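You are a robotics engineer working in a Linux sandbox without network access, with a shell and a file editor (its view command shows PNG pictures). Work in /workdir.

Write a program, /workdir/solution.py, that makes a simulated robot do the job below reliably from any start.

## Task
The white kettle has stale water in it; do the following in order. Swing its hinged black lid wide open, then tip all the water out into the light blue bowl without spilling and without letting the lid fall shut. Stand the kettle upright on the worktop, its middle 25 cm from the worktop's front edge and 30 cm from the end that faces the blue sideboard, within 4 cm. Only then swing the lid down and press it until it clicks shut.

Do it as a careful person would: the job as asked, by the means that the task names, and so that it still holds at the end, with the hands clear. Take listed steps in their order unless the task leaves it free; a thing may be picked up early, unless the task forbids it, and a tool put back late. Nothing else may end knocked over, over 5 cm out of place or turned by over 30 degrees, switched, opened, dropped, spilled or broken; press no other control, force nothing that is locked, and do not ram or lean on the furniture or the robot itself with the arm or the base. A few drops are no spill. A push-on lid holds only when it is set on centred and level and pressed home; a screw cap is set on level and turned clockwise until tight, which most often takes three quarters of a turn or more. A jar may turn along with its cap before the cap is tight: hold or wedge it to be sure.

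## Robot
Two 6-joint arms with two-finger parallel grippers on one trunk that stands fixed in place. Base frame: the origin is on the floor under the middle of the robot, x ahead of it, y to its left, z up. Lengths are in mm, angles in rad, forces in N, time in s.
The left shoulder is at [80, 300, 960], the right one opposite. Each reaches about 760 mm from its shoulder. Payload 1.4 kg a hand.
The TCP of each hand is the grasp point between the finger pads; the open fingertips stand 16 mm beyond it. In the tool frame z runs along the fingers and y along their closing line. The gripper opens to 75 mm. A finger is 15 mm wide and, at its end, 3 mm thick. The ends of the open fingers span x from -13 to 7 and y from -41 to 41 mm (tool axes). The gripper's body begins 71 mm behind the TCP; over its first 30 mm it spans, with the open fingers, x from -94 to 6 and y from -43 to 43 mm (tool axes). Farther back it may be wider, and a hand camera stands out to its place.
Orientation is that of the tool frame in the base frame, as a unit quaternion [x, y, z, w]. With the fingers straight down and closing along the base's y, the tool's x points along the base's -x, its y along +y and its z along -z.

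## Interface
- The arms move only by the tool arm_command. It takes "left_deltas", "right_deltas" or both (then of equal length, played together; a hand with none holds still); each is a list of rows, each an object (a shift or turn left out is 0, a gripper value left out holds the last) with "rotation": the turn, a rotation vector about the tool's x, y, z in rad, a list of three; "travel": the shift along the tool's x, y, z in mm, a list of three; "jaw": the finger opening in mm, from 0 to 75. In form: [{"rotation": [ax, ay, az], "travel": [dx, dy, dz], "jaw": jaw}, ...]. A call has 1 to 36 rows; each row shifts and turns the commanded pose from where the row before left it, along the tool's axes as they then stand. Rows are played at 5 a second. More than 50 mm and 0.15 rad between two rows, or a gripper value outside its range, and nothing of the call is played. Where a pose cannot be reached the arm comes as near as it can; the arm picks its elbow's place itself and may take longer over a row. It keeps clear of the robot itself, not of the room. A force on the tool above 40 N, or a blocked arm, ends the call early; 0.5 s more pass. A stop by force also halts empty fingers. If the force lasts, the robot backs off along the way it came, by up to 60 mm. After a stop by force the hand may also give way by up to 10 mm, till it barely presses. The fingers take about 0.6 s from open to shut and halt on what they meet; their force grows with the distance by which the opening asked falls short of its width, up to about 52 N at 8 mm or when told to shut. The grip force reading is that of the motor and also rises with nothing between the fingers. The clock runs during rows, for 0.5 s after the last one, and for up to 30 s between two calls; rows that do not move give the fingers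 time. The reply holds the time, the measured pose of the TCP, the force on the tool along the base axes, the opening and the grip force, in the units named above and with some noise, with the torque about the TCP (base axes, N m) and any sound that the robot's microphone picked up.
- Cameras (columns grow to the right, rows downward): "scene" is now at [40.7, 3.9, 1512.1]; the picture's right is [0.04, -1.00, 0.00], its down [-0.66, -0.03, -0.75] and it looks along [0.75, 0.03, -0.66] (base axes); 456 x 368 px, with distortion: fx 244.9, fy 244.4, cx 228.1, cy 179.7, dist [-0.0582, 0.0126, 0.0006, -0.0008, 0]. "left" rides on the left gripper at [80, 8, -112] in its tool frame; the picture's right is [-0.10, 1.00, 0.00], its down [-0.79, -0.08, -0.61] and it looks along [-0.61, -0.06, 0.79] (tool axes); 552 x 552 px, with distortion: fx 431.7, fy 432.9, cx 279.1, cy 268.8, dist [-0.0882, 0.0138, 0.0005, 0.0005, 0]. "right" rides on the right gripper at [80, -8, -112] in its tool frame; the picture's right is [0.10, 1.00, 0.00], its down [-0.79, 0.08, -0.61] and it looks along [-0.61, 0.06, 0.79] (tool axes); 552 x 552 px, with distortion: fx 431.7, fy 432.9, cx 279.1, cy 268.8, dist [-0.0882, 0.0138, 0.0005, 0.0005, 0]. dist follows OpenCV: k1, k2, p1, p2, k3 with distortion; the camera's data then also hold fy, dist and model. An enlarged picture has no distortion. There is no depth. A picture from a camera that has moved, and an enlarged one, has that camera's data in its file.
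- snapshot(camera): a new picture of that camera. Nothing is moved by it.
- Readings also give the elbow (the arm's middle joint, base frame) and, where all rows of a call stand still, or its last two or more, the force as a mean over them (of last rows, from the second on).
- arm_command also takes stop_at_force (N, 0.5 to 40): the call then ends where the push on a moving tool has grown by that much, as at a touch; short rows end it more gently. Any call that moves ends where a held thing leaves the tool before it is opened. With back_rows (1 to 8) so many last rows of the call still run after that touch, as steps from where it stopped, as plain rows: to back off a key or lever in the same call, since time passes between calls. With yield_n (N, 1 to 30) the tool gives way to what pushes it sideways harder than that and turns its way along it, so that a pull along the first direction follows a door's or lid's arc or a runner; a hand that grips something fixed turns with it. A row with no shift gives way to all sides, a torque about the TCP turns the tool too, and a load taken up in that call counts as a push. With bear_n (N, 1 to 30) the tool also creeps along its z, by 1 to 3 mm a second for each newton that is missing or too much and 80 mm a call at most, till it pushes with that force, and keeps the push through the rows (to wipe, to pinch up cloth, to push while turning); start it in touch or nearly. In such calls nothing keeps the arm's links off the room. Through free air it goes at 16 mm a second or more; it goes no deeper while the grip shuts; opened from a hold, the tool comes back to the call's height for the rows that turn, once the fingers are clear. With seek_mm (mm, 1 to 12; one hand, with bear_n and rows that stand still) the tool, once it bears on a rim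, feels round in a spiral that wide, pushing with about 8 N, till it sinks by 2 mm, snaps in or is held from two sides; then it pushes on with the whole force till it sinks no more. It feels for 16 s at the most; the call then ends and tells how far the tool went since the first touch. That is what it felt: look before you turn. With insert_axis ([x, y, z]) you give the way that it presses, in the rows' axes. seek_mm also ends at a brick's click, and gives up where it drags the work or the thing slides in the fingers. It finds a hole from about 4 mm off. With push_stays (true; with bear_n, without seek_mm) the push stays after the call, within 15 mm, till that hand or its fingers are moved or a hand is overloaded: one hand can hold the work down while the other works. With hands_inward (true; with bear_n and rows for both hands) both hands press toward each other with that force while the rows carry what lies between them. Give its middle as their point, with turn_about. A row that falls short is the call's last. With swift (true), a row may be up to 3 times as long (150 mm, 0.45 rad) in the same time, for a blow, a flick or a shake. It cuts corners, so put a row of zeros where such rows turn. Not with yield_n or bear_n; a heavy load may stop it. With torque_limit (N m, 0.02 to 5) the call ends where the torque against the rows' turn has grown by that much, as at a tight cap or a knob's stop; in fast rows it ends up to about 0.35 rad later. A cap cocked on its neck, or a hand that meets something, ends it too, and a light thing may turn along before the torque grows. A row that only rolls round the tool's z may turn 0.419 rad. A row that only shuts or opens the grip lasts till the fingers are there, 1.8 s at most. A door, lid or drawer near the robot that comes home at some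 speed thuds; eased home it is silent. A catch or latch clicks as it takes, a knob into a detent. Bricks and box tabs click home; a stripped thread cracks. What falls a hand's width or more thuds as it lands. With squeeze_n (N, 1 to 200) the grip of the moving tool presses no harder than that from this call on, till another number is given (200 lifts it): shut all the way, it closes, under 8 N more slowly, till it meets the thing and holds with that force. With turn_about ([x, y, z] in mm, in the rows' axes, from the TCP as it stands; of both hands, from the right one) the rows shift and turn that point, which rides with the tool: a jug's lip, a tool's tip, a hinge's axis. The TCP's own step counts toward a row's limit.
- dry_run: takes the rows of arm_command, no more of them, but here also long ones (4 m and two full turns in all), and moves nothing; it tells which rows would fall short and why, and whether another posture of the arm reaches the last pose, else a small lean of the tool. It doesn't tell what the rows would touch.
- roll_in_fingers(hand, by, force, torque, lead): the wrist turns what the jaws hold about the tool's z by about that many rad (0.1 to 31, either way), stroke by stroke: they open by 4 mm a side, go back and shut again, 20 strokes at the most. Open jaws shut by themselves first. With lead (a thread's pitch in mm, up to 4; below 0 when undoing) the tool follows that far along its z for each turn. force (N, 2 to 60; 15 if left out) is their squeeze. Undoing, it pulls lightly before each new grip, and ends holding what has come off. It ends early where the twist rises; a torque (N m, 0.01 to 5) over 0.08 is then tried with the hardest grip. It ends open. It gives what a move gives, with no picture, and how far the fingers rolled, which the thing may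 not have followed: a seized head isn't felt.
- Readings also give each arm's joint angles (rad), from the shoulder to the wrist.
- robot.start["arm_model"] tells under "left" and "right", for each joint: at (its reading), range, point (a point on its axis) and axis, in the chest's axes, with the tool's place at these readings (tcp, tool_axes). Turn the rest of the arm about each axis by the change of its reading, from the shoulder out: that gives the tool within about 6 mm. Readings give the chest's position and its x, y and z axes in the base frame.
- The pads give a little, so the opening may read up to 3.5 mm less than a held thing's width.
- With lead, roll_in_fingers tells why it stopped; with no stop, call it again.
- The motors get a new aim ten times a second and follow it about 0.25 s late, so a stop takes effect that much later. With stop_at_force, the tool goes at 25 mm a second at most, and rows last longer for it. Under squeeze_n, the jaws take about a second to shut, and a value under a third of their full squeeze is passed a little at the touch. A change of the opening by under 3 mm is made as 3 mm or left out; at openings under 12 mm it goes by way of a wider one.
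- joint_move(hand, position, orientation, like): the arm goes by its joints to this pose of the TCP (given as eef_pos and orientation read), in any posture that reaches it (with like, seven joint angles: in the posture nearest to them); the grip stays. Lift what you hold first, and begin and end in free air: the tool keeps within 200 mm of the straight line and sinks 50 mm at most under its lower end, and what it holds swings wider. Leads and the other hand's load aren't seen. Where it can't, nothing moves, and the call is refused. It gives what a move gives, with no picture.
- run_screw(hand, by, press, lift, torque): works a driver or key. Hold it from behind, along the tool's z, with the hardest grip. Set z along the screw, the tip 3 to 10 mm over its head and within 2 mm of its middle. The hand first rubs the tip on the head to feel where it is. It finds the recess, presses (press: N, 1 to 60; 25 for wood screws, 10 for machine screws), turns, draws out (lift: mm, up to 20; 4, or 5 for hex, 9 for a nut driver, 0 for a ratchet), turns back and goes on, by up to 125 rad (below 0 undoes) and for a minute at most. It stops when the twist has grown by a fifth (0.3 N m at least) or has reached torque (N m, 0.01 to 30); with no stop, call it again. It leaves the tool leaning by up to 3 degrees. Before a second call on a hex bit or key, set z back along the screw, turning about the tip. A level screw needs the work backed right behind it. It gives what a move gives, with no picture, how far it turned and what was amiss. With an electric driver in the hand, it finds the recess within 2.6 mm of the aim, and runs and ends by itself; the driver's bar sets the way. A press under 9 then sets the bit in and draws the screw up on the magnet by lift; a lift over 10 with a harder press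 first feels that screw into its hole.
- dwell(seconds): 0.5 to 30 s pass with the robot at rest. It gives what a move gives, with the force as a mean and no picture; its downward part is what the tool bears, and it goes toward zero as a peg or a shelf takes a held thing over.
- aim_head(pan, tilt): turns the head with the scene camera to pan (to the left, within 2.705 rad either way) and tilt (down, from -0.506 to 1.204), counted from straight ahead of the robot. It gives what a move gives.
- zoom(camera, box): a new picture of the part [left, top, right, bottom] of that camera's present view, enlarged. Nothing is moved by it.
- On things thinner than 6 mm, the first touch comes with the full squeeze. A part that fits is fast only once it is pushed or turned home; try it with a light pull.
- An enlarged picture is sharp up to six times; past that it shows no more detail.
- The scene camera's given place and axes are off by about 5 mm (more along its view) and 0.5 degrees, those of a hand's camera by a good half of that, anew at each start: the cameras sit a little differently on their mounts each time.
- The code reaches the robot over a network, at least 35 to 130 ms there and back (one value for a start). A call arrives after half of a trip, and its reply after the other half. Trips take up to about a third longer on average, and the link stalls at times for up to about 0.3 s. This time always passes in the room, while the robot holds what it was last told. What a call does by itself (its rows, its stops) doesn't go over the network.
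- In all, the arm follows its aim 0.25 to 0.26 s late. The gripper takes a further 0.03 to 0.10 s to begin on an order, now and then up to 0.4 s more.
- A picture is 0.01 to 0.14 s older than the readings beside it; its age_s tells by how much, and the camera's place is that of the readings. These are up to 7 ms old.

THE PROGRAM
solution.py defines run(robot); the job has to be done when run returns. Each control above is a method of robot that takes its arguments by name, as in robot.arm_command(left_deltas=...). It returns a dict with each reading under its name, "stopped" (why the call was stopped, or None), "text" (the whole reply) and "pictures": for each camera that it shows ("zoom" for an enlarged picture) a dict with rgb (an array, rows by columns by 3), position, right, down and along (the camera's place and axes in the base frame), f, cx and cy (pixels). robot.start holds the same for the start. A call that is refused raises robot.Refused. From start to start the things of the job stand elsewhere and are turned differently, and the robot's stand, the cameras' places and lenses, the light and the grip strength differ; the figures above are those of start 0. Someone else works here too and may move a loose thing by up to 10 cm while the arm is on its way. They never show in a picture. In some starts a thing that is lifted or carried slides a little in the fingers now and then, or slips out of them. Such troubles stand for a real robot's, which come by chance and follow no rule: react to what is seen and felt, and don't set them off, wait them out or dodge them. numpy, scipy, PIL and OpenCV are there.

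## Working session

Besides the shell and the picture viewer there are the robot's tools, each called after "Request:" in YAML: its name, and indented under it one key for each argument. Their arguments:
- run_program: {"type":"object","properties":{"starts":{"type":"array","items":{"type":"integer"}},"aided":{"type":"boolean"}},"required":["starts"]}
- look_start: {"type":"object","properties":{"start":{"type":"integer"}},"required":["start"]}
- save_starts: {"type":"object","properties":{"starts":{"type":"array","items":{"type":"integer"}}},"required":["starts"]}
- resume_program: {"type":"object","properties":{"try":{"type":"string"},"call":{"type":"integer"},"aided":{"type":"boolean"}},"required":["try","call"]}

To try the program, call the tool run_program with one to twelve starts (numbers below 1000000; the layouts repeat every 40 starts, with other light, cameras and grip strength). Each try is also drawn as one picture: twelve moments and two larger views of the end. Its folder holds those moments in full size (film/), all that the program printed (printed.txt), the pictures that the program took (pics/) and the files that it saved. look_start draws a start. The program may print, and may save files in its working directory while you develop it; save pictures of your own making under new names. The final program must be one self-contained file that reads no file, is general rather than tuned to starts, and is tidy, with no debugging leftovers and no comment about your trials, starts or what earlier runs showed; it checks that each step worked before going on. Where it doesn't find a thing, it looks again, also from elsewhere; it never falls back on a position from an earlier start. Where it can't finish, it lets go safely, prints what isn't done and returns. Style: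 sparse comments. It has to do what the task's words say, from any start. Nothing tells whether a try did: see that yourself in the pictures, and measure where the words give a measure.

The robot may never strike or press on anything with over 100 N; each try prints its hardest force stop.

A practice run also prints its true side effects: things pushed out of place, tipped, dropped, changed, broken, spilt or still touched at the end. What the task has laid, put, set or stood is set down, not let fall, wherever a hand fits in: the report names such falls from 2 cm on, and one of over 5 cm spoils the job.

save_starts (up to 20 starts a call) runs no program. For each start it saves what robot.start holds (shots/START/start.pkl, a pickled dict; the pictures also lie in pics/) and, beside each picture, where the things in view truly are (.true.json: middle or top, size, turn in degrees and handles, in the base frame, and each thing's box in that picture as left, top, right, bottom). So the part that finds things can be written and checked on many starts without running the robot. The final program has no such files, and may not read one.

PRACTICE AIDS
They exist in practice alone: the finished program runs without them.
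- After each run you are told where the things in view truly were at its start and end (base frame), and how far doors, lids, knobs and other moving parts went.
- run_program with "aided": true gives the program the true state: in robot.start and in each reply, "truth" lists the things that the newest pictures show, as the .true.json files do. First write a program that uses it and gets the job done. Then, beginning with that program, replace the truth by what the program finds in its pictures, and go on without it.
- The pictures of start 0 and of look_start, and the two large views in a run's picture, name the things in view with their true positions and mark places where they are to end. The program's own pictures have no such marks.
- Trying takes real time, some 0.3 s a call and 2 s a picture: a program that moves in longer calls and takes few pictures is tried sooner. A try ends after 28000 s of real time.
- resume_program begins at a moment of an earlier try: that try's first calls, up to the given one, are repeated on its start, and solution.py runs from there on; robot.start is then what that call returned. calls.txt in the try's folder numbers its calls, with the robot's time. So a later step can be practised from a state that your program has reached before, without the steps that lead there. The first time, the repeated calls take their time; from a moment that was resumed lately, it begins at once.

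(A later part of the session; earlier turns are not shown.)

```bash
cd /workdir && cat src/d_plan.py src/e_arm.py
```

```text
# ---------------------------------------------------------------- planning

BACK = 350.0  # farther from the front edge than this, other things stand on the worktop
STAND_OFFS = (145, 85)
HIGH = 125.0  # the kettle's foot passes over the bowl at this height
LOW = 30.0
TILTS = np.array([20, 45, 65, 80, 92, 110]) * DEG
LIP_HEIGHTS = np.array([216, 104, 60, 36, 25, 22])


def knob_grasp(azimuth, down):
    R = pointing(azimuth, down)
    return pose(R, KNOB - 2 * Z + 5 * R[:, 2])


def handle_grasp(azimuth):
    """From the side, with the bar deep between the fingers, where they are wide."""
    R = rot(Y, -4 * DEG) @ pointing(azimuth, 8 * DEG)
    return pose(R, BAR + 42 * R[:, 2])


def weight_in(grasp):
    return move(np.linalg.inv(grasp), WEIGHT_AT)


LID_GRASPS = [(hand, knob_grasp((90 + askew) * DEG, down * DEG), abs(askew) / 200 + 0.2 * (hand == "right"))
              for hand in SIDE for askew in (0, -12, 12, 24) for down in (2, 8)]
TWIST_GRASPS = [(hand, knob_grasp(azimuth * DEG, down * DEG))
                for hand in SIDE for azimuth in range(-130, 131, 10) for down in (8, 2)]
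POUR_GRASP = handle_grasp(110 * DEG)
CARRY_GRASPS = [(hand, handle_grasp(side * (90 + askew) * DEG), askew / 100 + 0.2 * (side < 0))
                for hand in SIDE for side in (1, -1) for askew in (8, 19, 30)]


def stands_about(point, span, step, yaws=np.arange(-150, -39, 10) * DEG):
    offsets = np.arange(-span, span + 1, step)
    return np.array([standing(point[0] + dx, point[1] + dy, yaw) for dx in offsets for dy in offsets for yaw in yaws])


def pouring(bowl, heading, lean, aside, tilt):
    """The kettle tipped toward a heading, its handle leaning to the robot, its lip over the bowl."""
    ahead = level(heading)
    near = np.cross(Z, ahead)
    R = rot(near, tilt) @ rot(Z, heading - lean - np.pi)
    lip = bowl + (BOWL[-1, 1] + np.interp(tilt, TILTS, LIP_HEIGHTS)) * Z - 20 * ahead + aside * near
    return pose(R, lip - R @ LIP)


class Scene:
    """What was last seen, and what can be done there. Marks are 1 for easy and 0 for not possible."""

    def __init__(self, corner, bowl, kettle, lid):
        self.corner, self.bowl, self.kettle, self.lid = corner, bowl, kettle, lid
        self.goal = move(corner, 250 * X - 300 * Y)

    def room(self, centres, radii, lifted=True):
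        """A mark for how well these balls keep off the bowl, the worktop and the things at its back."""
        x, y, z = np.moveaxis(move(np.linalg.inv(self.corner), centres), -1, 0)
        out = np.linalg.norm((centres - self.bowl)[..., :2], axis=-1) - np.interp(z, BOWL[:, 1], BOWL[:, 0])
        over = z - BOWL[-1, 1]
        free = np.where(out > 0, np.hypot(out, np.maximum(over, 0)), over)
        if lifted:
            free = np.minimum(free, np.max([z, -x, y], axis=0))
        behind = np.maximum(BACK - x, z - 300) - radii
        return np.minimum((free - radii - 3) / 25, np.maximum(0.6 + behind / 60, 0.2 + behind / 500)).min(-1)

    def arm_mark(self, hand, T, load_at=None):
        return np.minimum(comfort(hand, T, load_at), self.room(*arm_balls(hand, T)))

    def stand_mark(self, K):
        x, y, _ = np.moveaxis((np.linalg.inv(self.corner) @ K)[..., :3, 3], -1, 0)
        return np.minimum(self.room(move(K, KETTLE_BALLS[:, :3]), KETTLE_BALLS[:, 3], False), (np.minimum(x, -y) - 40) / 50)

    def grasp_mark(self, hand, T, load_at=None):
        return np.min([self.arm_mark(hand, T, load_at)] + [self.arm_mark(hand, backed(T, d)) for d in STAND_OFFS], axis=0)

    def lid_marks(self, K):
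        return np.array([np.min([self.grasp_mark(hand, K @ swing(a) @ grasp) for a in (0, OPEN)]
                                + [comfort(hand, K @ swing(OPEN / 2) @ grasp)], axis=0).clip(max=1) - fuss
                         for hand, grasp, fuss in LID_GRASPS])

    def lift_mark(self, hand, K, grasp):
        return np.minimum(self.grasp_mark(hand, K @ grasp, weight_in(grasp)),
                          comfort(hand, shifted(K, LOW * Z) @ grasp, weight_in(grasp)))

    def ready_mark(self, K):
        """How well the lid can be opened and the kettle be taken up for pouring."""
        mark = self.lift_mark("right", K, POUR_GRASP)
        return mark if self.lid else np.minimum(mark, self.lid_marks(K).max(0))

    def over(self, hand, K, grasp):
        """A pose high enough to pass the bowl, as nearly above a stand as reach and room allow."""
        shifts = np.array([d * level(a * DEG) for d in range(0, 160, 15) for a in (150, 180, 210, 240)])
        ways = np.array([[shifted(K, shift * u + (LOW + (HIGH - LOW) * u) * Z) for u in (0.25, 0.5, 0.75, 1)] for shift in shifts])
        marks = np.minimum(self.arm_mark(hand, ways @ grasp, weight_in(grasp)),
                           self.room(move(ways, KETTLE_BALLS[:, :3]), KETTLE_BALLS[:, 3], False))
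        scores = marks.clip(max=0.7).mean(1) + marks.clip(max=0.7).min(1) - np.linalg.norm(shifts, axis=1) / 600
        return ways[np.argmax(scores), -1]

    def ready_stands(self):
        stands = stands_about(self.kettle[:3, 3], 150, 30)
        way = np.linalg.norm(stands[:, :3, 3] - self.kettle[:3, 3], axis=1)
        return stands, np.minimum(self.ready_mark(stands), self.stand_mark(stands)).clip(max=1) - way / 300

    def handier_stands(self):
        """Ready stands and, as a second choice, stands nearer to both hands."""
        stands, marks = self.ready_stands()
        near = stands_about(self.corner[0, 3] * X + 130 * X + 80 * Y, 40, 20, yaw_of(self.kettle) + np.linspace(-0.6, 0.6, 5))
        return np.r_[stands, near], np.r_[marks, self.stand_mark(near)], np.r_[0 * marks, np.ones(len(near))]

    def goal_stands(self):
        """Poses at the goal, or a little off it, marked by how well the lid can be shut there."""
        stands = stands_about(self.goal, 12, 6)
        way = np.linalg.norm(stands[:, :3, 3] - self.goal, axis=1)
        stands = stands @ pose(p=-MIDDLE)
        return stands, np.minimum(self.lid_marks(stands).max(0), self.stand_mark(stands)), way / 40

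    def off_goal(self):
        return np.linalg.norm((move(self.kettle, MIDDLE) - self.goal)[:2])

    def plan_carry(self, stands, marks, costs=0):
        """The hand, the grasp and the one of the stands that go best together, with their mark."""
        plans = []
        for hand, grasp, fuss in CARRY_GRASPS:
            start = self.lift_mark(hand, self.kettle, grasp)
            if start > 0:
                both = np.minimum(np.minimum(marks, self.lift_mark(hand, stands, grasp)), min(start, 1))
                turn = abs(wrap(np.arctan2(stands[:, 1, 0], stands[:, 0, 0]) - yaw_of(self.kettle)))
                scores = both - costs - fuss - turn / 20 - 9 * (both < 0)
                plans.append((scores.max(), hand, grasp, stands[np.argmax(scores)]))
        if not plans or max(plan[0] for plan in plans) < -5:
            raise Setback("no hand can carry the kettle from where it stands")
        return max(plans, key=lambda plan: plan[0])[1:]

    def plan_set_down(self, hand, grasp):
        """Where this hand stands the kettle: at the goal, or where the left hand can take it on."""
        stands, marks, costs = self.goal_stands()
        direct = np.minimum(marks, self.lift_mark(hand, stands, grasp)).clip(max=1)
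        if direct.max() > 0.25:
            return stands[np.argmax(direct - costs - 9 * (direct < 0.25))]
        stands = stands_about(self.goal - 60 * X, 120, 20)
        onward = np.max([self.lift_mark("left", stands, g).clip(max=1) - fuss for _, g, fuss in CARRY_GRASPS[:3]], axis=0)
        marks = np.min([onward, self.lift_mark(hand, stands, grasp), self.stand_mark(stands)], axis=0)
        return stands[np.argmax(marks - np.linalg.norm(stands[:, :3, 3] - self.goal, axis=1) / 400)]

    def strokes(self, route, overlap):
        """Splits a route into strokes, each with the grasp on the knob that lasts longest; None if there is a gap."""
        marks = np.array([self.grasp_mark(hand, route @ grasp) for hand, grasp in TWIST_GRASPS])
        fuss = np.array([[0.1 * (hand == "right")] for hand, _ in TWIST_GRASPS])
        u, start, strokes = np.linspace(0, 1, len(route)), 0, []
        while len(strokes) < 5:
            lasting = np.minimum.accumulate(marks[:, start:], axis=1).clip(max=1)
            scores = np.where(lasting > 0.1, u[start:] + 0.4 * (u[start:] == 1) + 0.3 * lasting - fuss, -9)
            i, steps = np.unravel_index(np.argmax(scores), scores.shape)
            strokes.append((*TWIST_GRASPS[i], route[start:start + steps + 1]))
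            if start + steps == len(route) - 1:
                return strokes
            if steps < 2 * overlap:
                break
            start += steps - overlap
        return None

    def plan_twist(self):
        """The hand, its grasp on the knob and the kettle's poses for one stroke toward a ready stand, or None."""
        stands, marks = self.ready_stands()
        K, target = self.kettle, stands[np.argmax(marks)]
        way, short = (target - K)[:3, 3], wrap(yaw_of(target) - yaw_of(K))
        u, plans = np.linspace(0, 1, 61), []
        for turn in (short, short - np.copysign(2 * np.pi, short)):
            # The kettle slides without tipping only while it also turns, so a long way asks for a wiggle.
            yaws = turn * u + max(np.linalg.norm(way) / 40 - abs(turn), 0) / 4 * np.sin(2 * np.pi * u)
            gone = np.r_[0, np.cumsum(abs(np.diff(yaws)) + 1e-6)]
            route = np.array([standing(*(K[:3, 3] + way * g / gone[-1])[:2], yaw_of(K) + a) for g, a in zip(gone, yaws)])
            strokes, room = self.strokes(route, int(6 * DEG / gone[-1] * len(u)) + 1), self.stand_mark(route).min()
            if strokes and room > 0:
                plans.append((2 * min(room, 0.6) - len(strokes) / 2 - abs(turn) / 4, strokes[0]))
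        return max(plans, key=lambda plan: plan[0])[1] if plans else None

    def plan_pour(self, grasp):
        """The bowl's place, heading, lean and offset for pouring with this grasp, and the last tilt."""
        options = np.array(list(itertools.product(np.arange(40, 126, 7.5) * DEG, np.array([30, 33, 36]) * DEG,
                                                  (0, 22, 33, 42), np.array([109, 105]) * DEG)))
        K = np.array([[pouring(self.bowl, *option[:3], tilt) for tilt in (TILTS[0], TILTS[2], option[3])]
                      for option in options])
        marks = np.minimum(self.arm_mark("right", K @ grasp, weight_in(grasp)).min(1), 0.8)
        room = self.room(move(K, KETTLE_BALLS[:, :3]), KETTLE_BALLS[:, 3]).min(1).clip(max=0.7)
        costs = (36 * DEG - options[:, 1]) / (30 * DEG) + (options[:, 2] / 75) ** 2 + (110 * DEG - options[:, 3]) / (30 * DEG)
        best = np.argmax(marks + 0.5 * room - costs - 3 * (marks < 0.1))
        if marks[best] < 0:
            raise Setback("the bowl is out of reach with this hold")
        return (self.bowl, *options[best, :3]), options[best, 3]

    def plan_travel(self, hand, A, B):
        """Stages for an empty hand from one pose to another, clear of the kettle and all else."""
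        def mark(start, end):
            T = samples(by_joints(hand, start, end))[1:]
            centres, radii = arm_balls(hand, T)
            off = np.min(depth_in(move(np.linalg.inv(self.kettle), centres), self.lid), axis=0) - radii
            return min(off.min() / 45, self.room(centres, radii).min(), 1)

        far = max(A, B, key=lambda T: T[0, 3])
        vias = [shifted(backed(far, d), h * Z) for d in (30, 90) for h in (0, 70, 140)]
        routes = [(mark(A, B) + 0.1, [B])]
        routes += [(min(mark(A, via), mark(via, B)), [via, B]) for via in vias if comfort(hand, via) > 0.2]
        return max(routes, key=lambda route: route[0])[1]


# ---------------------------------------------------------------- moving

JAW = 47.0


class Link:
    """Calls the robot and keeps its latest readings."""

    def __init__(self, robot):
        self.robot, self.reading = robot, dict(robot.start)

    def __call__(self, control, **arguments):
        try:
            reply = getattr(self.robot, control)(**arguments)
        except self.robot.Refused as refusal:
            raise Setback(f"{control} was refused: {refusal}")
        self.reading.update(reply)
        return reply


class Arm:
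    """The joints are soft, so the command is bent against the load and against the miss that is left."""

    def __init__(self, link, hand):
        self.link, self.hand = link, hand
        self.aim = self.command = self.pose
        self.load, self.load_at, self.trim = 0.0, np.zeros(3), np.zeros(6)
        self.grasp = None  # the tool in the kettle's frame, while the handle is held
        self.way_in = 0.0  # how far the hand has to go straight back to be clear
        self.clicked = False
        self.park = pose(pointing(-SIDE[hand] * 50 * DEG, 20 * DEG),
                         arm_foot(hand) + 330 * level(-SIDE[hand] * 50 * DEG) + 170 * Z)

    def read(self, name):
        return self.link.reading[f"{self.hand}_{name}"]

    @property
    def pose(self):
        return pose(Rotation.from_quat(self.read("orientation")).as_matrix(), self.read("eef_pos"))

    @property
    def kettle(self):
        return self.pose @ np.linalg.inv(self.grasp)

    @property
    def aimed_kettle(self):
        return self.aim @ np.linalg.inv(self.grasp)

    def hold(self, K):
        self.grasp = np.linalg.inv(K) @ self.pose
        self.load_at = weight_in(self.grasp)

    def holds(self):
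        return abs(self.read("gripper_width") - THICK) < 4.5

    def bent(self):
        q = inverse(self.hand, self.aim)[0] - self.load * sag(self.hand, self.aim, self.load_at) + self.trim
        return forward(self.hand, np.clip(q, LIMITS[:, 0] + 0.015, LIMITS[:, 1] - 0.015))

    def check(self, reply):
        self.clicked |= "click" in reply["text"]
        if reply["stopped"] or "out of reach" in reply["text"]:
            self.aim = self.command = self.pose
            self.trim = np.zeros(6)
            raise Setback(reply["stopped"] or "a pose was out of reach")

    def step(self):
        """A short move by the joints to the present aim."""
        command = self.bent()
        reply = self.link("joint_move", hand=self.hand, position=command[:3, 3].tolist(), like=self.read("joint angles"),
                          orientation=Rotation.from_matrix(command[:3, :3]).as_quat().tolist())
        self.command = command
        self.check(reply)

    def send(self, commands, jaw=None, **options):
        rows = []
        for target in commands:
            start, (distance, turn) = self.command, gap(self.command, target)
            count = int(max(distance / 48, turn / 0.145)) + 1
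            for i in range(count):
                last, self.command = self.command, blend(start, target, (i + 1) / count)
                rows.append({"travel": (last[:3, :3].T @ (self.command - last)[:3, 3]).tolist(),
                             "rotation": turn_between(last, self.command).tolist()})
        if jaw is not None:
            rows[0]["jaw"] = jaw
        for i in range(0, len(rows), 36):
            self.check(self.link("arm_command", **{f"{self.hand}_deltas": rows[i:i + 36]}, **options))

    def glide(self, curve, pace=1.0, jaw=None, load=0.0, trim=None):
        """Follows a curve of poses from rest to rest, while load and trim go over to new values."""
        rows = int(length_of(curve) / pace + 8 * abs(load - self.load))
        changes = (self.load, load), (self.trim, self.trim if trim is None else trim)
        calls = rows // 34 + 1
        for call in range(calls):
            commands = []
            for u in (call + eased(max(rows // calls, 4))) / calls:
                self.aim, self.load, self.trim = curve(u), *(a + (b - a) * u for a, b in changes)
                commands.append(self.bent())
            self.send(commands, jaw)

    def go(self, T, **options):
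        self.glide(straight(self.aim, T), **options)

    def bear(self, curve, pace=1.0, load=None):
        """Follows a curve with the kettle, in short joint moves, since rows would take its sag for a block.

        Given a load, it takes the weight up or hands it over; else it takes off the miss as it goes.
        """
        first, trim = self.load, self.trim
        count = int(length_of(curve) / pace + (0 if load is None else 8 * abs(load - first))) + 1
        for u in np.arange(1, count + 1) / count:
            if load is None:
                self.load, self.trim = self.corrected(0.25)
            else:
                self.load, self.trim = first + (load - first) * u, trim * (1 - u * (load < first))
            self.aim = curve(u)
            self.step()
            if not self.holds():
                raise Setback("the kettle has slipped from the fingers")

    def carry(self, curve, pace):
        self.bear(lambda u: curve(u) @ self.grasp, pace)

    def corrected(self, gain):
        """Load and trim that would take this share off the present miss."""
        miss = inverse(self.hand, self.aim)[0] - inverse(self.hand, self.pose)[0]
        give = sag(self.hand, self.aim, self.load_at)
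        more = -miss @ give / (give @ give) if self.load > 0.3 else 0.0
        return np.clip(self.load + gain * more, 0, 1.6), np.clip(self.trim + gain * (miss + more * give), -0.1, 0.1)

    def jaws(self, opening, **options):
        self.send([self.command], opening, **options)

    def let_go(self):
        """Takes the strain off the joints, so that the hand does not spring, and opens the fingers."""
        self.grasp = None
        self.go(self.pose, trim=np.zeros(6))
        self.jaws(JAW)
```

```bash
cd /workdir && cat src/f_job.py
```

```text
# ---------------------------------------------------------------- the job

VIEWS = ((-0.12, 0.72), (0.3, 0.78), (-0.5, 0.78), (0.1, 0.6))
NEAR_GOAL = 20.0
ON_WORKTOP = np.array([15, 15, 2, 0.005, 0.005, 0.2])
IN_HAND = np.array([7, 7, 7, 0.08, 0.08, 0.08])
BY_READING = np.array([20, 20, 20, 0.07, 0.07, 0.07])
SLIPS = [pose(R, BAR - R @ BAR) for R in [rot(axis, angle * DEG) for axis, angles in
                                          ((Z, (9, -9, 18, -18, 28, -28)), (Y, (-8, -16)), (X, (8, -8, 16, -16, 26, -26)))
                                          for angle in angles]] + [pose(p=-d * Z) for d in (15, 30)]


class Job:
    def __init__(self, robot):
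        self.link = Link(robot)
        self.arms = {hand: Arm(self.link, hand) for hand in SIDE}
        self.scene = self.overview = self.view = self.corner = None
        self.emptied = self.latched = False
        self.misses = 0

    # -- looking

    def without_robot(self, pic):
        pic = dict(pic)
        for arm in self.arms.values():
            centres, radii = arm_balls(arm.hand, arm.pose)
            hide(pic, centres, radii + 4)
        return pic

    def turn_head(self, view):
        if view != self.view:
            self.link("aim_head", pan=view[0], tilt=view[1])
        self.view = view
        self.overview = self.without_robot(self.link("snapshot", camera="scene")["pictures"]["scene"])

    def close_up(self, point, size):
        height, width = self.overview["rgb"].shape[:2]
        depth = (point - self.overview["position"]) @ self.overview["along"]
        half = np.minimum(self.overview["f"] * size / depth * np.array([1.24, 1]), [width / 2, height / 2])
        middle = np.clip(project(self.overview, point), half, [width, height] - half)
        box = np.r_[middle - half, middle + half].round().astype(int).tolist()
        return self.without_robot(self.link("zoom", camera="scene", box=box)["pictures"]["zoom"])

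    def places(self):
        return move(self.corner, flat_grid(range(40, 420, 8), range(-950, -30, 8)) - TOP * Z)

    def find_kettle(self):
        """The standing kettle's pose and its lid's angle (the lid rests only shut or wide open), or None."""
        for spot in kettle_spots(self.overview, self.places()):
            pic = self.close_up(spot + 140 * Z, 200)
            share, _, K = best_fit(fit_kettle(pic, K, lid, ON_WORKTOP, K[:3, 3]) for K, lid in guess_kettle(pic, spot)[:5])
            if share > 0.5:
                raised = fit_kettle(pic, K, OPEN, ON_WORKTOP, K[:3, 3]).lid_share > 0.25
                return standing(*K[:2, 3], yaw_of(K)), OPEN * raised
        return None

    def look(self):
        """Finds the worktop, the bowl and the kettle, if need be with the head turned elsewhere."""
        bowl = kettle = None
        for view in VIEWS:
            self.turn_head(view)
            if self.corner is None:
                corner, score = find_worktop(self.overview)
                if score < 0.3:
                    continue
                self.corner = corner
            if bowl is None:
                place, score = find_bowl(self.overview, self.places())
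                bowl = place if score > 0.3 else None
            kettle = kettle or self.find_kettle()
            if bowl is not None and kettle:
                self.scene = Scene(self.corner, bowl, *kettle)
                if view != VIEWS[0]:
                    self.turn_head(VIEWS[0])
                return
        raise Setback("the worktop, the bowl or the upright kettle is not to be seen")

    def watch(self, arm, search=15):
        """Sees how the kettle sits in the hand and whether its lid has fallen; tells if it was seen."""
        K, lid, tcp = arm.kettle, self.scene.lid, arm.pose[:3, 3]
        pic = self.close_up(move(K, 130 * Z + 20 * X), 220)
        fit = fit_kettle(pic, K, lid, IN_HAND, tcp, search)
        if lid and fit.lid_share < 0.25:
            fallen = fit_kettle(pic, K, 0, IN_HAND, tcp, search)
            if fallen.share > max(fit.share + 0.1, 0.5):
                fit, self.scene.lid = fallen, 0
        if fit.share < 0.55:
            fit = best_fit([fit] + [fit_kettle(pic, K @ slip, self.scene.lid, IN_HAND, tcp, search) for slip in SLIPS])
        if fit.share > 0.4:
            arm.hold(fit.kettle)
        return fit.share > 0.4

    def watch_bowl(self, arm):
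        """Sees where the bowl is now, beside or under the held kettle; tells if it was seen."""
        pic = self.close_up(self.scene.bowl + 40 * Z, 240)
        hide(pic, move(arm.kettle, KETTLE_BALLS[:, :3]), KETTLE_BALLS[:, 3] + 14)
        place, score = find_bowl(pic, flat_grid(*(np.arange(-160, 161, 8) + c for c in self.scene.bowl[:2])))
        if score > 0.25:
            self.scene.bowl = place
        return score > 0.25

    def sight(self, arm, K, doubt):
        """The standing kettle's pose as the arm reads it, by the hand's camera and a guess."""
        pic = dict(self.link("snapshot", camera=arm.hand)["pictures"][arm.hand])
        hide_fingers(pic, arm.pose, arm.read("gripper_width"))
        knob = move(K, KNOB)
        ray = unit(knob - pic["position"])
        fit = best_fit(fit_kettle(pic, shifted(K, ray * doubt * off), self.scene.lid, BY_READING * doubt, knob, int(51 * doubt))
                       for off in (0, -14, 14))
        if fit.share < 0.45:
            raise Setback("the kettle is no longer where it was seen")
        return fit.kettle

    # -- taking and leaving

    def travel(self, arm, T, jaw=None):
        for stage in self.scene.plan_travel(arm.hand, arm.aim, T) if self.scene else [T]:
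            arm.glide(by_joints(arm.hand, arm.aim, stage), pace=1.6, jaw=jaw, trim=np.zeros(6))

    def take(self, arm, grasp, squeeze=200, above=0.0):
        """Closes in by the hand's camera and grips; gives the kettle's pose as the arm reads it."""
        far, near = STAND_OFFS
        self.travel(arm, backed(self.scene.kettle @ grasp, far), jaw=75)
        K = self.sight(arm, self.scene.kettle, 1)
        arm.way_in = far - near
        arm.go(backed(K @ grasp, near))
        K = self.sight(arm, K, 0.45)
        arm.way_in = far
        arm.go(K @ grasp @ pose(p=(-above, 0, -45)), jaw=JAW, pace=0.7)
        arm.go(K @ grasp, pace=0.4, trim=arm.corrected(0.9)[1])
        if gap(arm.pose, arm.aim)[0] > 12:
            raise Setback("the fingers met something on their way in")
        arm.jaws(0, squeeze_n=squeeze)
        if not arm.holds():
            self.misses += 1
            raise Setback("the fingers missed their hold")
        return K

    def take_knob(self, arm, grasp, squeeze):
        """Comes down to the knob at a slant, and nearer to the lid after a miss."""
        lower = (0, 4, 7, -4)[self.misses % 4] - 2 * bool(self.scene.lid)
        K = self.take(arm, swing(self.scene.lid) @ grasp @ pose(p=lower * X), squeeze, above=6)
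        self.misses = 0
        return K

    def withdraw(self, arm):
        """Stands down what the hand carries, lets go and parks the arm out of the view."""
        if gap(arm.aim, arm.park)[0] < 1:
            return
        if arm.grasp is not None and arm.holds():
            self.stand_down(arm, self.scene.plan_set_down(arm.hand, arm.grasp))
        if arm.read("gripper_width") < JAW - 8:
            arm.let_go()
        way_out, arm.way_in = arm.way_in, 0
        if way_out:
            arm.go(backed(arm.aim, way_out))
        elif arm.aim[2, 2] < -0.9:
            arm.go(pose(pointing(0, 70 * DEG), arm_foot(arm.hand) + (190, -30 * SIDE[arm.hand], 90)), pace=2)
        self.travel(arm, arm.park)
        arm.step()

    def take_up(self, arm, grasp):
        self.take(arm, grasp)
        self.misses = 0
        arm.hold(self.scene.kettle)
        if not self.watch(arm, search=45):
            arm.let_go()
            raise Setback("the kettle is not to be seen in the hand")
        K = self.scene.kettle = standing(*arm.kettle[:2, 3], yaw_of(arm.kettle))
        arm.bear(straight(arm.aim, shifted(arm.aim, LOW / 2 * Z)), load=0.95 if self.emptied else 1.1)
        self.bring(arm, shifted(K, LOW * Z), pace=0.25)
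        self.watch(arm)

    def bring(self, arm, K, pace=1.0):
        """Moves the held kettle straight to a pose."""
        arm.carry(straight(arm.aimed_kettle, K), pace)

    def stand_down(self, arm, K):
        """Brings the held kettle over a stand, above the bowl if it is high, and lowers it onto it."""
        if arm.kettle[2, 3] > TOP + 2.5 * LOW:
            self.bring(arm, self.scene.over(arm.hand, K, arm.grasp))
        for height in (LOW + 5, LOW / 2):
            self.watch(arm)
            self.bring(arm, shifted(K, height * Z), pace=0.6)
        self.watch(arm)
        arm.bear(straight(arm.aim, shifted(K, -2 * Z) @ arm.grasp), pace=0.5, load=0.0)
        self.scene.kettle = K
        arm.let_go()

    # -- the steps

    def twist(self, hand, grasp, route):
        """One stroke that turns and slides the kettle on the worktop, held by its knob."""
        arm = self.arms[hand]
        top, held = move(self.take_knob(arm, grasp, 200), KNOB[2] * Z), arm.aim
        steps = np.c_[route[:, :3, 3] - route[0, :3, 3], np.unwrap([yaw_of(T) for T in route]) - yaw_of(route[0])]

        def stroke(u):
            *shift, turn = (np.interp(u, np.linspace(0, 1, len(steps)), column) for column in steps.T)
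            return pose(rot(Z, turn), top + shift - rot(Z, turn) @ top) @ held

        arm.glide(stroke, pace=0.8)
        self.scene.kettle = route[-1]
        arm.let_go()

    def carry(self, *stands):
        hand, grasp, K = self.scene.plan_carry(*stands)
        self.latched = False
        self.take_up(self.arms[hand], grasp)
        self.stand_down(self.arms[hand], K)

    def make_ready(self):
        """Turns or moves the kettle till its lid and its handle are in easy reach."""
        stroke = not self.scene.lid and self.scene.plan_twist()
        if stroke:
            self.twist(*stroke)
        else:
            self.carry(*self.scene.handier_stands())

    def swing_lid(self, *angles):
        """Takes the lid by its knob and swings it to one angle after the other; gives the arm, still holding."""
        hand, grasp, _ = LID_GRASPS[np.argmax(self.scene.lid_marks(self.scene.kettle))]
        arm, angles = self.arms[hand], (self.scene.lid, *angles)
        K = self.take_knob(arm, grasp, 25)
        held = np.linalg.inv(K @ swing(angles[0])) @ arm.aim
        for start, end in zip(angles, angles[1:]):
            arm.clicked = False
            arm.glide(lambda u: K @ swing(start + (end - start) * u) @ held, pace=0.8)
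            if not arm.holds():
                self.misses += 1
                raise Setback("the knob has slipped from the fingers")
            self.scene.lid = np.clip(end, 0, OPEN)
        return arm

    def open_lid(self):
        self.swing_lid(OPEN + 7 * DEG).let_go()

    def shut_lid(self):
        arm = self.swing_lid(2 * DEG) if self.scene.lid else self.swing_lid(25 * DEG, 2 * DEG)
        arm.load_at = np.zeros(3)
        for press in (0.3, 0.5):
            arm.go(arm.aim, load=-press)
            if arm.clicked:
                break
        self.latched = arm.clicked
        arm.let_go()
        if not self.latched:
            raise Setback("the lid did not click")

    def tip(self, arm, plan, to, pace):
        """Tips the held kettle to a tilt, and on the way takes off what it is out of its planned pose."""
        K = arm.aimed_kettle
        start = tilt_of(K)
        first = pouring(*plan, start)
        arm.carry(lambda u: blend(K, first, min(3 * u, 1)) @ np.linalg.inv(first) @ pouring(*plan, start + (to - start) * u), pace)

    def tip_out(self, arm):
        """Empties the kettle and tips it back; tips it back at once where the bowl has moved away."""
        scene = self.scene
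        plan, last = scene.plan_pour(arm.grasp)
        self.bring(arm, pouring(*plan, TILTS[0]))
        try:
            for tilt in np.r_[np.array([42, 60, 72, 82, 90, 97, 103]) * DEG, last]:
                if not self.watch(arm) and tilt < 75 * DEG:
                    raise Setback("the kettle is not to be seen in the hand")
                if not scene.lid:
                    raise Setback("the lid has fallen shut")
                if tilt < 85 * DEG and not self.watch_bowl(arm) and tilt < 65 * DEG:
                    raise Setback("the bowl is not to be seen")
                if np.linalg.norm(scene.bowl - plan[0]) > 20:
                    return
                self.tip(arm, plan, tilt, 0.7 if tilt < 65 * DEG else 0.3)
            time.sleep(4)
            self.watch(arm)
            self.emptied = tilt_of(arm.kettle) > 101 * DEG
        finally:
            if arm.holds():
                self.tip(arm, plan, TILTS[0], 0.7)

    def pour(self):
        arm, scene = self.arms["right"], self.scene
        self.take_up(arm, POUR_GRASP)
        self.bring(arm, scene.over("right", scene.kettle, arm.grasp))
        for _ in range(3):
            if not (self.watch(arm) and self.watch_bowl(arm)):
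                raise Setback("the kettle in the hand or the bowl is not to be seen")
            self.tip_out(arm)
            if self.emptied:
                break
        self.watch(arm)
        self.stand_down(arm, scene.plan_set_down("right", arm.grasp))

    def next_step(self):
        """The step that is due by what was last seen, or None when all is done."""
        scene = self.scene
        if not self.emptied:
            if scene.ready_mark(scene.kettle) < 0.35:
                return self.make_ready
            return self.pour if scene.lid else self.open_lid
        if self.latched and not scene.lid and scene.off_goal() < 30:
            return None
        if scene.off_goal() > NEAR_GOAL or scene.lid_marks(scene.kettle).max() < 0:
            return lambda: self.carry(*scene.goal_stands())
        return self.shut_lid


def run(robot):
    job, setbacks = Job(robot), 0
    for _ in range(24):
        try:
            for arm in job.arms.values():
                job.withdraw(arm)
            if setbacks > 7:
                break
            job.look()
            step = job.next_step()
            if step is None:
                print("Done: the kettle is empty, stands on its place, and its lid has clicked shut.")
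                return
            step()
        except Setback as setback:
            setbacks += 1
            print(f"Setback: {setback}.")
    print("Not done:", "standing the kettle on its place and shutting the lid." if job.emptied else
          "emptying the kettle, standing it on its place and shutting the lid.")
```

```bash
cd /workdir && cat src/z_dev.py; cat /tmp/t2.py; cat dev/lib.py
```

```text
# ---------------------------------------------------------------- development logging
import pickle, traceback
np.set_printoptions(precision=2, suppress=True, linewidth=200)
DEV = dict(truth={}, fits=[], job=None, moves=[])
def _trueK():
    tr = DEV['truth']
    if 'kettle' not in tr or 'kettle lid' not in tr: return None
    k = tr['kettle']; l = tr['kettle lid']
    if k['tilt'] == 0 and k['centre'][2] < 1010:
        R = rot(Z, np.radians(k['yaw'])); c = (np.array(k['centre']) - 28 * R[:, 0] + np.array(l['pivot']) - 58 * R[:, 0]) / 2; c[2] = 910
        return pose(R, c)
    A = np.array([[28, 0, 98.], [58, 0, 199], [58, 100, 199], [121.7, 0, 113]]); B = np.array([k['centre'], l['pivot'], np.array(l['pivot']) + 100 * unit(np.array(l['axis'])), k['handles'][0]], float)
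    R = Rotation.align_vectors(B - B.mean(0), A - A.mean(0))[0].as_matrix()
    return pose(R, B.mean(0) - R @ A.mean(0))
def _k(K): return f"({K[0,3]:.0f},{K[1,3]:.0f},{K[2,3]-TOP:.0f} y{yaw_of(K)/DEG:.0f} t{tilt_of(K)/DEG:.0f})"
def _e(A, B, p): return f"{(move(A,p)-move(B,p)).round().astype(int)}{np.degrees(Rotation.from_matrix(A[:3,:3]@B[:3,:3].T).as_rotvec()).round().astype(int)}"
_call = Link.__call__
def _link(self, control, **a):
    r = _call(self, control, **a); DEV['n'] = DEV.get('n', 0) + 1
    for t in r.get('truth', []): DEV['truth'][t['name']] = t
    if control in ('arm_command', 'joint_move'):
        h = a.get('hand') or ('left' if 'left_deltas' in a else 'right'); arm = DEV['job'].arms[h]
        extra = [l for l in r['text'].split('\n') if not l.startswith(('left_', 'right_', 'chest', 'head', 'clock', 'left joints', 'right joints', 'stops so'))]
        cmd = arm.bent() if control == 'joint_move' else arm.command; lag = gap(arm.pose, cmd)[0]
        DEV['moves'].append(dict(h=h, aim=arm.aim, cmd=cmd, pose=arm.pose, load=arm.load, load_at=arm.load_at, F=r[h + '_force'], stop=r['stopped']))
        if control == 'joint_move' and 'true' not in extra and DEV['truth'] and arm.grasp is not None:
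            K = _trueK(); G = np.linalg.inv(K) @ arm.pose; z = G[:3, 2]; g = -K[2, :3]
            extra.append(f"| z{K[2,3]-TOP:.0f} t{tilt_of(K)/DEG:.0f} ln{np.degrees(np.arctan2(g[1],-g[0])):.0f} lid{DEV['truth']['kettle lid']['now']} b{np.degrees(np.arctan2(z[1],z[0]))%360-90:.0f} p{-np.degrees(np.arcsin(z[2])):.0f}")
        print(f"   #{DEV['n']} t{r['clock']:.0f} {h[0]} {len(a.get(h + '_deltas', []))}r p{arm.pose[:3,3].round().astype(int)} e{_e(arm.pose, arm.aim, np.zeros(3))} ld{arm.load:.2f} lag{lag:.0f} F{np.round(r[h+'_force']).astype(int)} w{r[h+'_gripper_width']}", *[x[:200] for x in extra])
    return r
Link.__call__ = _link
_fit = fit_kettle
def fit_kettle(pic, K0, lid0, spread, about, search=0):
    F = _fit(pic, K0, lid0, spread, about, search); K, lid, share = F.kettle, lid0, F.share
    rec = dict(K0=K0, lid0=lid0, spread=spread, about=about, search=search, K=K, lid=lid, share=share, lid_share=F.lid_share)
    if not DEV['fits'] or DEV['fits'][-1]['src'] is not pic['rgb']:
        small = {k: v for k, v in pic.items() if k not in ('rgb', 'hidden')}
        DEV['fits'].append(dict(src=pic['rgb'], pic=small, png=cv2.imencode('.jpg', pic['rgb'], [1, 96])[1], hidden=np.packbits(pic['hidden']), true=_trueK(), truth=dict(DEV['truth']), n=DEV['n'], tries=[]))
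    DEV['fits'][-1]['tries'].append(rec)
    return F
for _name in ('find_worktop', 'find_bowl'):
    def _w(*a, _f=globals()[_name], _name=_name):
        r = _f(*a); p = r[0] if r[0].ndim == 1 else r[0][:3, 3]
        print(f"  {_name} {p[:2].round()} score {r[1]:.2f}", DEV['truth'].get('bowl', {}).get('centre', '') if _name == 'find_bowl' else round(yaw_of(r[0]) / DEG, 1)); return r
    globals()[_name] = _w
def _after(name, self, a):
    T = _trueK(); lid = DEV['truth'].get('kettle lid', {}).get('now')
    shares = sorted((round(float(t['share']), 2) for t in DEV['fits'][-1]['tries']), reverse=True)[:3] if DEV['fits'] else ''
    if name == 'look':
        s = self.scene; print(f"LOOK K{_k(s.kettle)} lid {s.lid/DEG:.0f} shares {shares} goal {s.goal[:2].round()} off {s.off_goal():.0f} ready {s.ready_mark(s.kettle):.2f}", f"| true {_k(T)} lid {lid}" if T is not None else '')
    if name == 'sight':
        print(f"  sight shares {shares} moved {_e(DEV['r'], a[1], KNOB)}")
    if name == 'watch':
        arm = a[0]; t = DEV['fits'][-1]['tries']; K = arm.kettle
        print(f"  watch K{_k(K)} lip-bowl {(move(K,LIP)-self.scene.bowl).round()} shares {shares} ls {t[0]['lid_share']:.2f} moved {_e(K, t[0]['K0'], LIP)}", f"| true {_k(T)} err {_e(K, T, LIP)} lid {lid}" if T is not None else '')
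for _name in ('look', 'watch', 'sight', 'twist', 'carry', 'open_lid', 'shut_lid', 'pour', 'stand_down', 'take_up'):
    def _w(self, *a, _f=getattr(Job, _name), _name=_name, **k):
        if _name not in ('look', 'watch', 'sight'): print(_name.upper(), *[_k(x) for x in a if isinstance(x, np.ndarray) and x.shape == (4, 4) and _name == 'stand_down'], (a[0] + _k(a[2][-1])) if _name == 'twist' else '')
        r = DEV['r'] = _f(self, *a, **k); _after(_name, self, a); return r
    setattr(Job, _name, _w)
_plan_pour = Scene.plan_pour
def _pp(self, g):
    r = _plan_pour(self, g); print('  plan_pour', np.array(r[0][1:]) / [DEG, DEG, 1], r[1] / DEG); return r
Scene.plan_pour = _pp
_init = Job.__init__
def _i(self, robot):
    _init(self, robot); DEV['job'] = self
Job.__init__ = _i
_run = run
def run(robot):
    try: _run(robot)
    except Exception: traceback.print_exc()
    for f in DEV['fits']: f.pop('src')
    pickle.dump(dict(fits=DEV['fits'], moves=DEV['moves']), open('log.pkl', 'wb'))
exec(open('/workdir/dev/lib.py').read())
L=pickle.load(open('/workdir/dev/layouts.pkl','rb'))
fix={2:450,3:450,8:450,20:450,25:450,28:450,31:450,33:450,36:450,38:400}
def show(K): return f"({K[0,3]:.0f},{K[1,3]:.0f},{yaw_of(K)/DEG:.0f})"
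def way(sc,h,A,B,g):
    Ks=samples(straight(A,B)); return min(sc.room(move(Ks,KETTLE_BALLS[:,:3]),KETTLE_BALLS[:,3],False).min(),sc.arm_mark(h,Ks@g,weight_in(g)).min())
for s,l in L.items():
    W=pose(p=(430 if l['W'][0,3]<455 else 480, fix.get(s,round((l['W'][1,3]-5)/50)*50),TOP))
    sc=Scene(W,np.r_[l['B'][:2],TOP],l['K'],0.0); t0=time.time(); out=f"{s} K{show(sc.kettle)} B{l['B'][:2]} g{sc.goal[:2]} |"
    for i in range(5):
        m=sc.ready_mark(sc.kettle)
        if m>0.35: break
        p=sc.plan_twist()
        if p: h,g,route=p; sc.kettle=route[-1]; out+=f" {h[0]}{len(route)}->{show(sc.kettle)} c{sc.stand_mark(route).min():.1f}"
        else: h,g,K=sc.plan_carry(*sc.handier_stands()); out+=f" CARRY {h[0]}{show(K)} w{way(sc,h,shifted(sc.kettle,LOW*Z),shifted(K,LOW*Z),g):.1f}"; sc.kettle=K
    out+=f" ready {m:.1f} lid#{np.argmax(sc.lid_marks(sc.kettle))} |"; sc.lid=OPEN
    g=POUR_GRASP; pl,last=sc.plan_pour(g); o=[*pl[1:],last]; m=sc.arm_mark('right',np.array([pouring(*pl,t) for t in (*TILTS[:5],last)])@g,weight_in(g)).min(); H=sc.over('right',sc.kettle,g); P=pouring(sc.bowl,*o[:3],TILTS[0])
    out+=f" w{way(sc,'right',shifted(sc.kettle,LOW*Z),H,g):.1f} w{way(sc,'right',H,P,g):.1f} pour {o[0]/DEG:.0f} {o[1]/DEG:.0f} {o[2]:.0f} {o[3]/DEG:.0f} m{m:.2f} |"
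    sc.kettle=sc.plan_set_down('right',g); H=sc.over('right',sc.kettle,g)
    out+=f" w{way(sc,'right',P,H,g):.1f} w{way(sc,'right',shifted(sc.kettle,LOW*Z),H,g):.1f} down {show(sc.kettle)} off {sc.off_goal():.0f} m{sc.lift_mark('right',sc.kettle,g):.1f}"
    if sc.off_goal()>19:
        h,g,K=sc.plan_carry(*sc.goal_stands()); w=way(sc,h,shifted(sc.kettle,LOW*Z),shifted(K,LOW*Z),g); sc.kettle=K; out+=f" {h[0]} {show(K)} off {sc.off_goal():.0f} w{w:.1f}"
    print(out,f"lid {sc.lid_marks(sc.kettle).max():.1f} t{time.time()-t0:.1f}")
import pickle,sys,json,glob,os
for f in sorted(glob.glob('/workdir/src/[a-y]_*.py')): exec(compile(open(f).read(),f,'exec'))
np.set_printoptions(precision=3,suppress=True,linewidth=200)
def sheet(ims,cols,w=456,out='/workdir/view/a.png'):
    ims=[cv2.resize(i,(w,int(i.shape[0]*w/i.shape[1])),interpolation=cv2.INTER_AREA if i.shape[1]>w else cv2.INTER_CUBIC) for i in ims]
    while len(ims)%cols: ims.append(ims[0]*0)
    rows=[]
    for r in range(len(ims)//cols):
        g=ims[r*cols:r*cols+cols]; h=max(i.shape[0] for i in g)
        rows.append(np.hstack([np.pad(i,((0,h-i.shape[0]),(0,0),(0,0))) for i in g]))
    cv2.imwrite(out,np.vstack(rows))
def trueK(tr):
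    tr=tr if isinstance(tr,dict) else {t['name']:t for t in tr}
    k=tr['kettle']; l=tr['kettle lid']
    if k['tilt']==0 and k['centre'][2]<1010:
        R=rot(Z,np.radians(k['yaw'])); c=(np.array(k['centre'])-28*R[:,0]+np.array(l['pivot'])-58*R[:,0])/2; c[2]=910
        return pose(R,c)
    A=np.array([[28,0,98.],[58,0,199],[58,100,199],[121.7,0,113]]); B=np.array([k['centre'],l['pivot'],np.array(l['pivot'])+100*unit(np.array(l['axis'])),k['handles'][0]],float)
    R=Rotation.align_vectors(B-B.mean(0),A-A.mean(0))[0].as_matrix()
    return pose(R,B.mean(0)-R@A.mean(0))
def canvas(pic,sc=2,tag=''):
    im=(255*(pic['rgb'][:,:,::-1]/255.)**0.7).astype(np.uint8)
    if 'hidden' in pic: im[pic['hidden'],2]=np.minimum(255,im[pic['hidden'],2].astype(int)+60)
    im=cv2.resize(im,None,fx=sc,fy=sc,interpolation=cv2.INTER_CUBIC); cv2.putText(im,str(tag),(5,25),0,.4*sc,(0,0,255),2); return im
def dots(im,pic,pts,col=(0,255,0)):
    sc=im.shape[1]/pic['rgb'].shape[1]
    for u,v in project(pic,pts):
        if abs(u)<2000 and abs(v)<2000: cv2.circle(im,(int(((u+.5)*sc-.5)*8),int(((v+.5)*sc-.5)*8)),10,col,-1,cv2.LINE_AA,3)
    return im
def draw(im,pic,K,lid,col=(0,255,0)):
    return dots(im,pic,move(K,np.vstack([outline(K,lid,pic['position'])[0],[LIP]])),col)
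def readT(r,h): return pose(Rotation.from_quat(r[h+'_orientation']).as_matrix(),r[h+'_eef_pos'])
def shots():
    for s in range(40):
        if not os.path.exists(f'/workdir/shots/{s}/start.pkl'): continue
        t=json.load(open(f'/workdir/shots/{s}/pics/000_scene.true.json'))
        if isinstance(t,dict): t=t.get('things',t)
        yield s,pickle.load(open(f'/workdir/shots/{s}/start.pkl','rb')),{x['name']:x for x in t}
```

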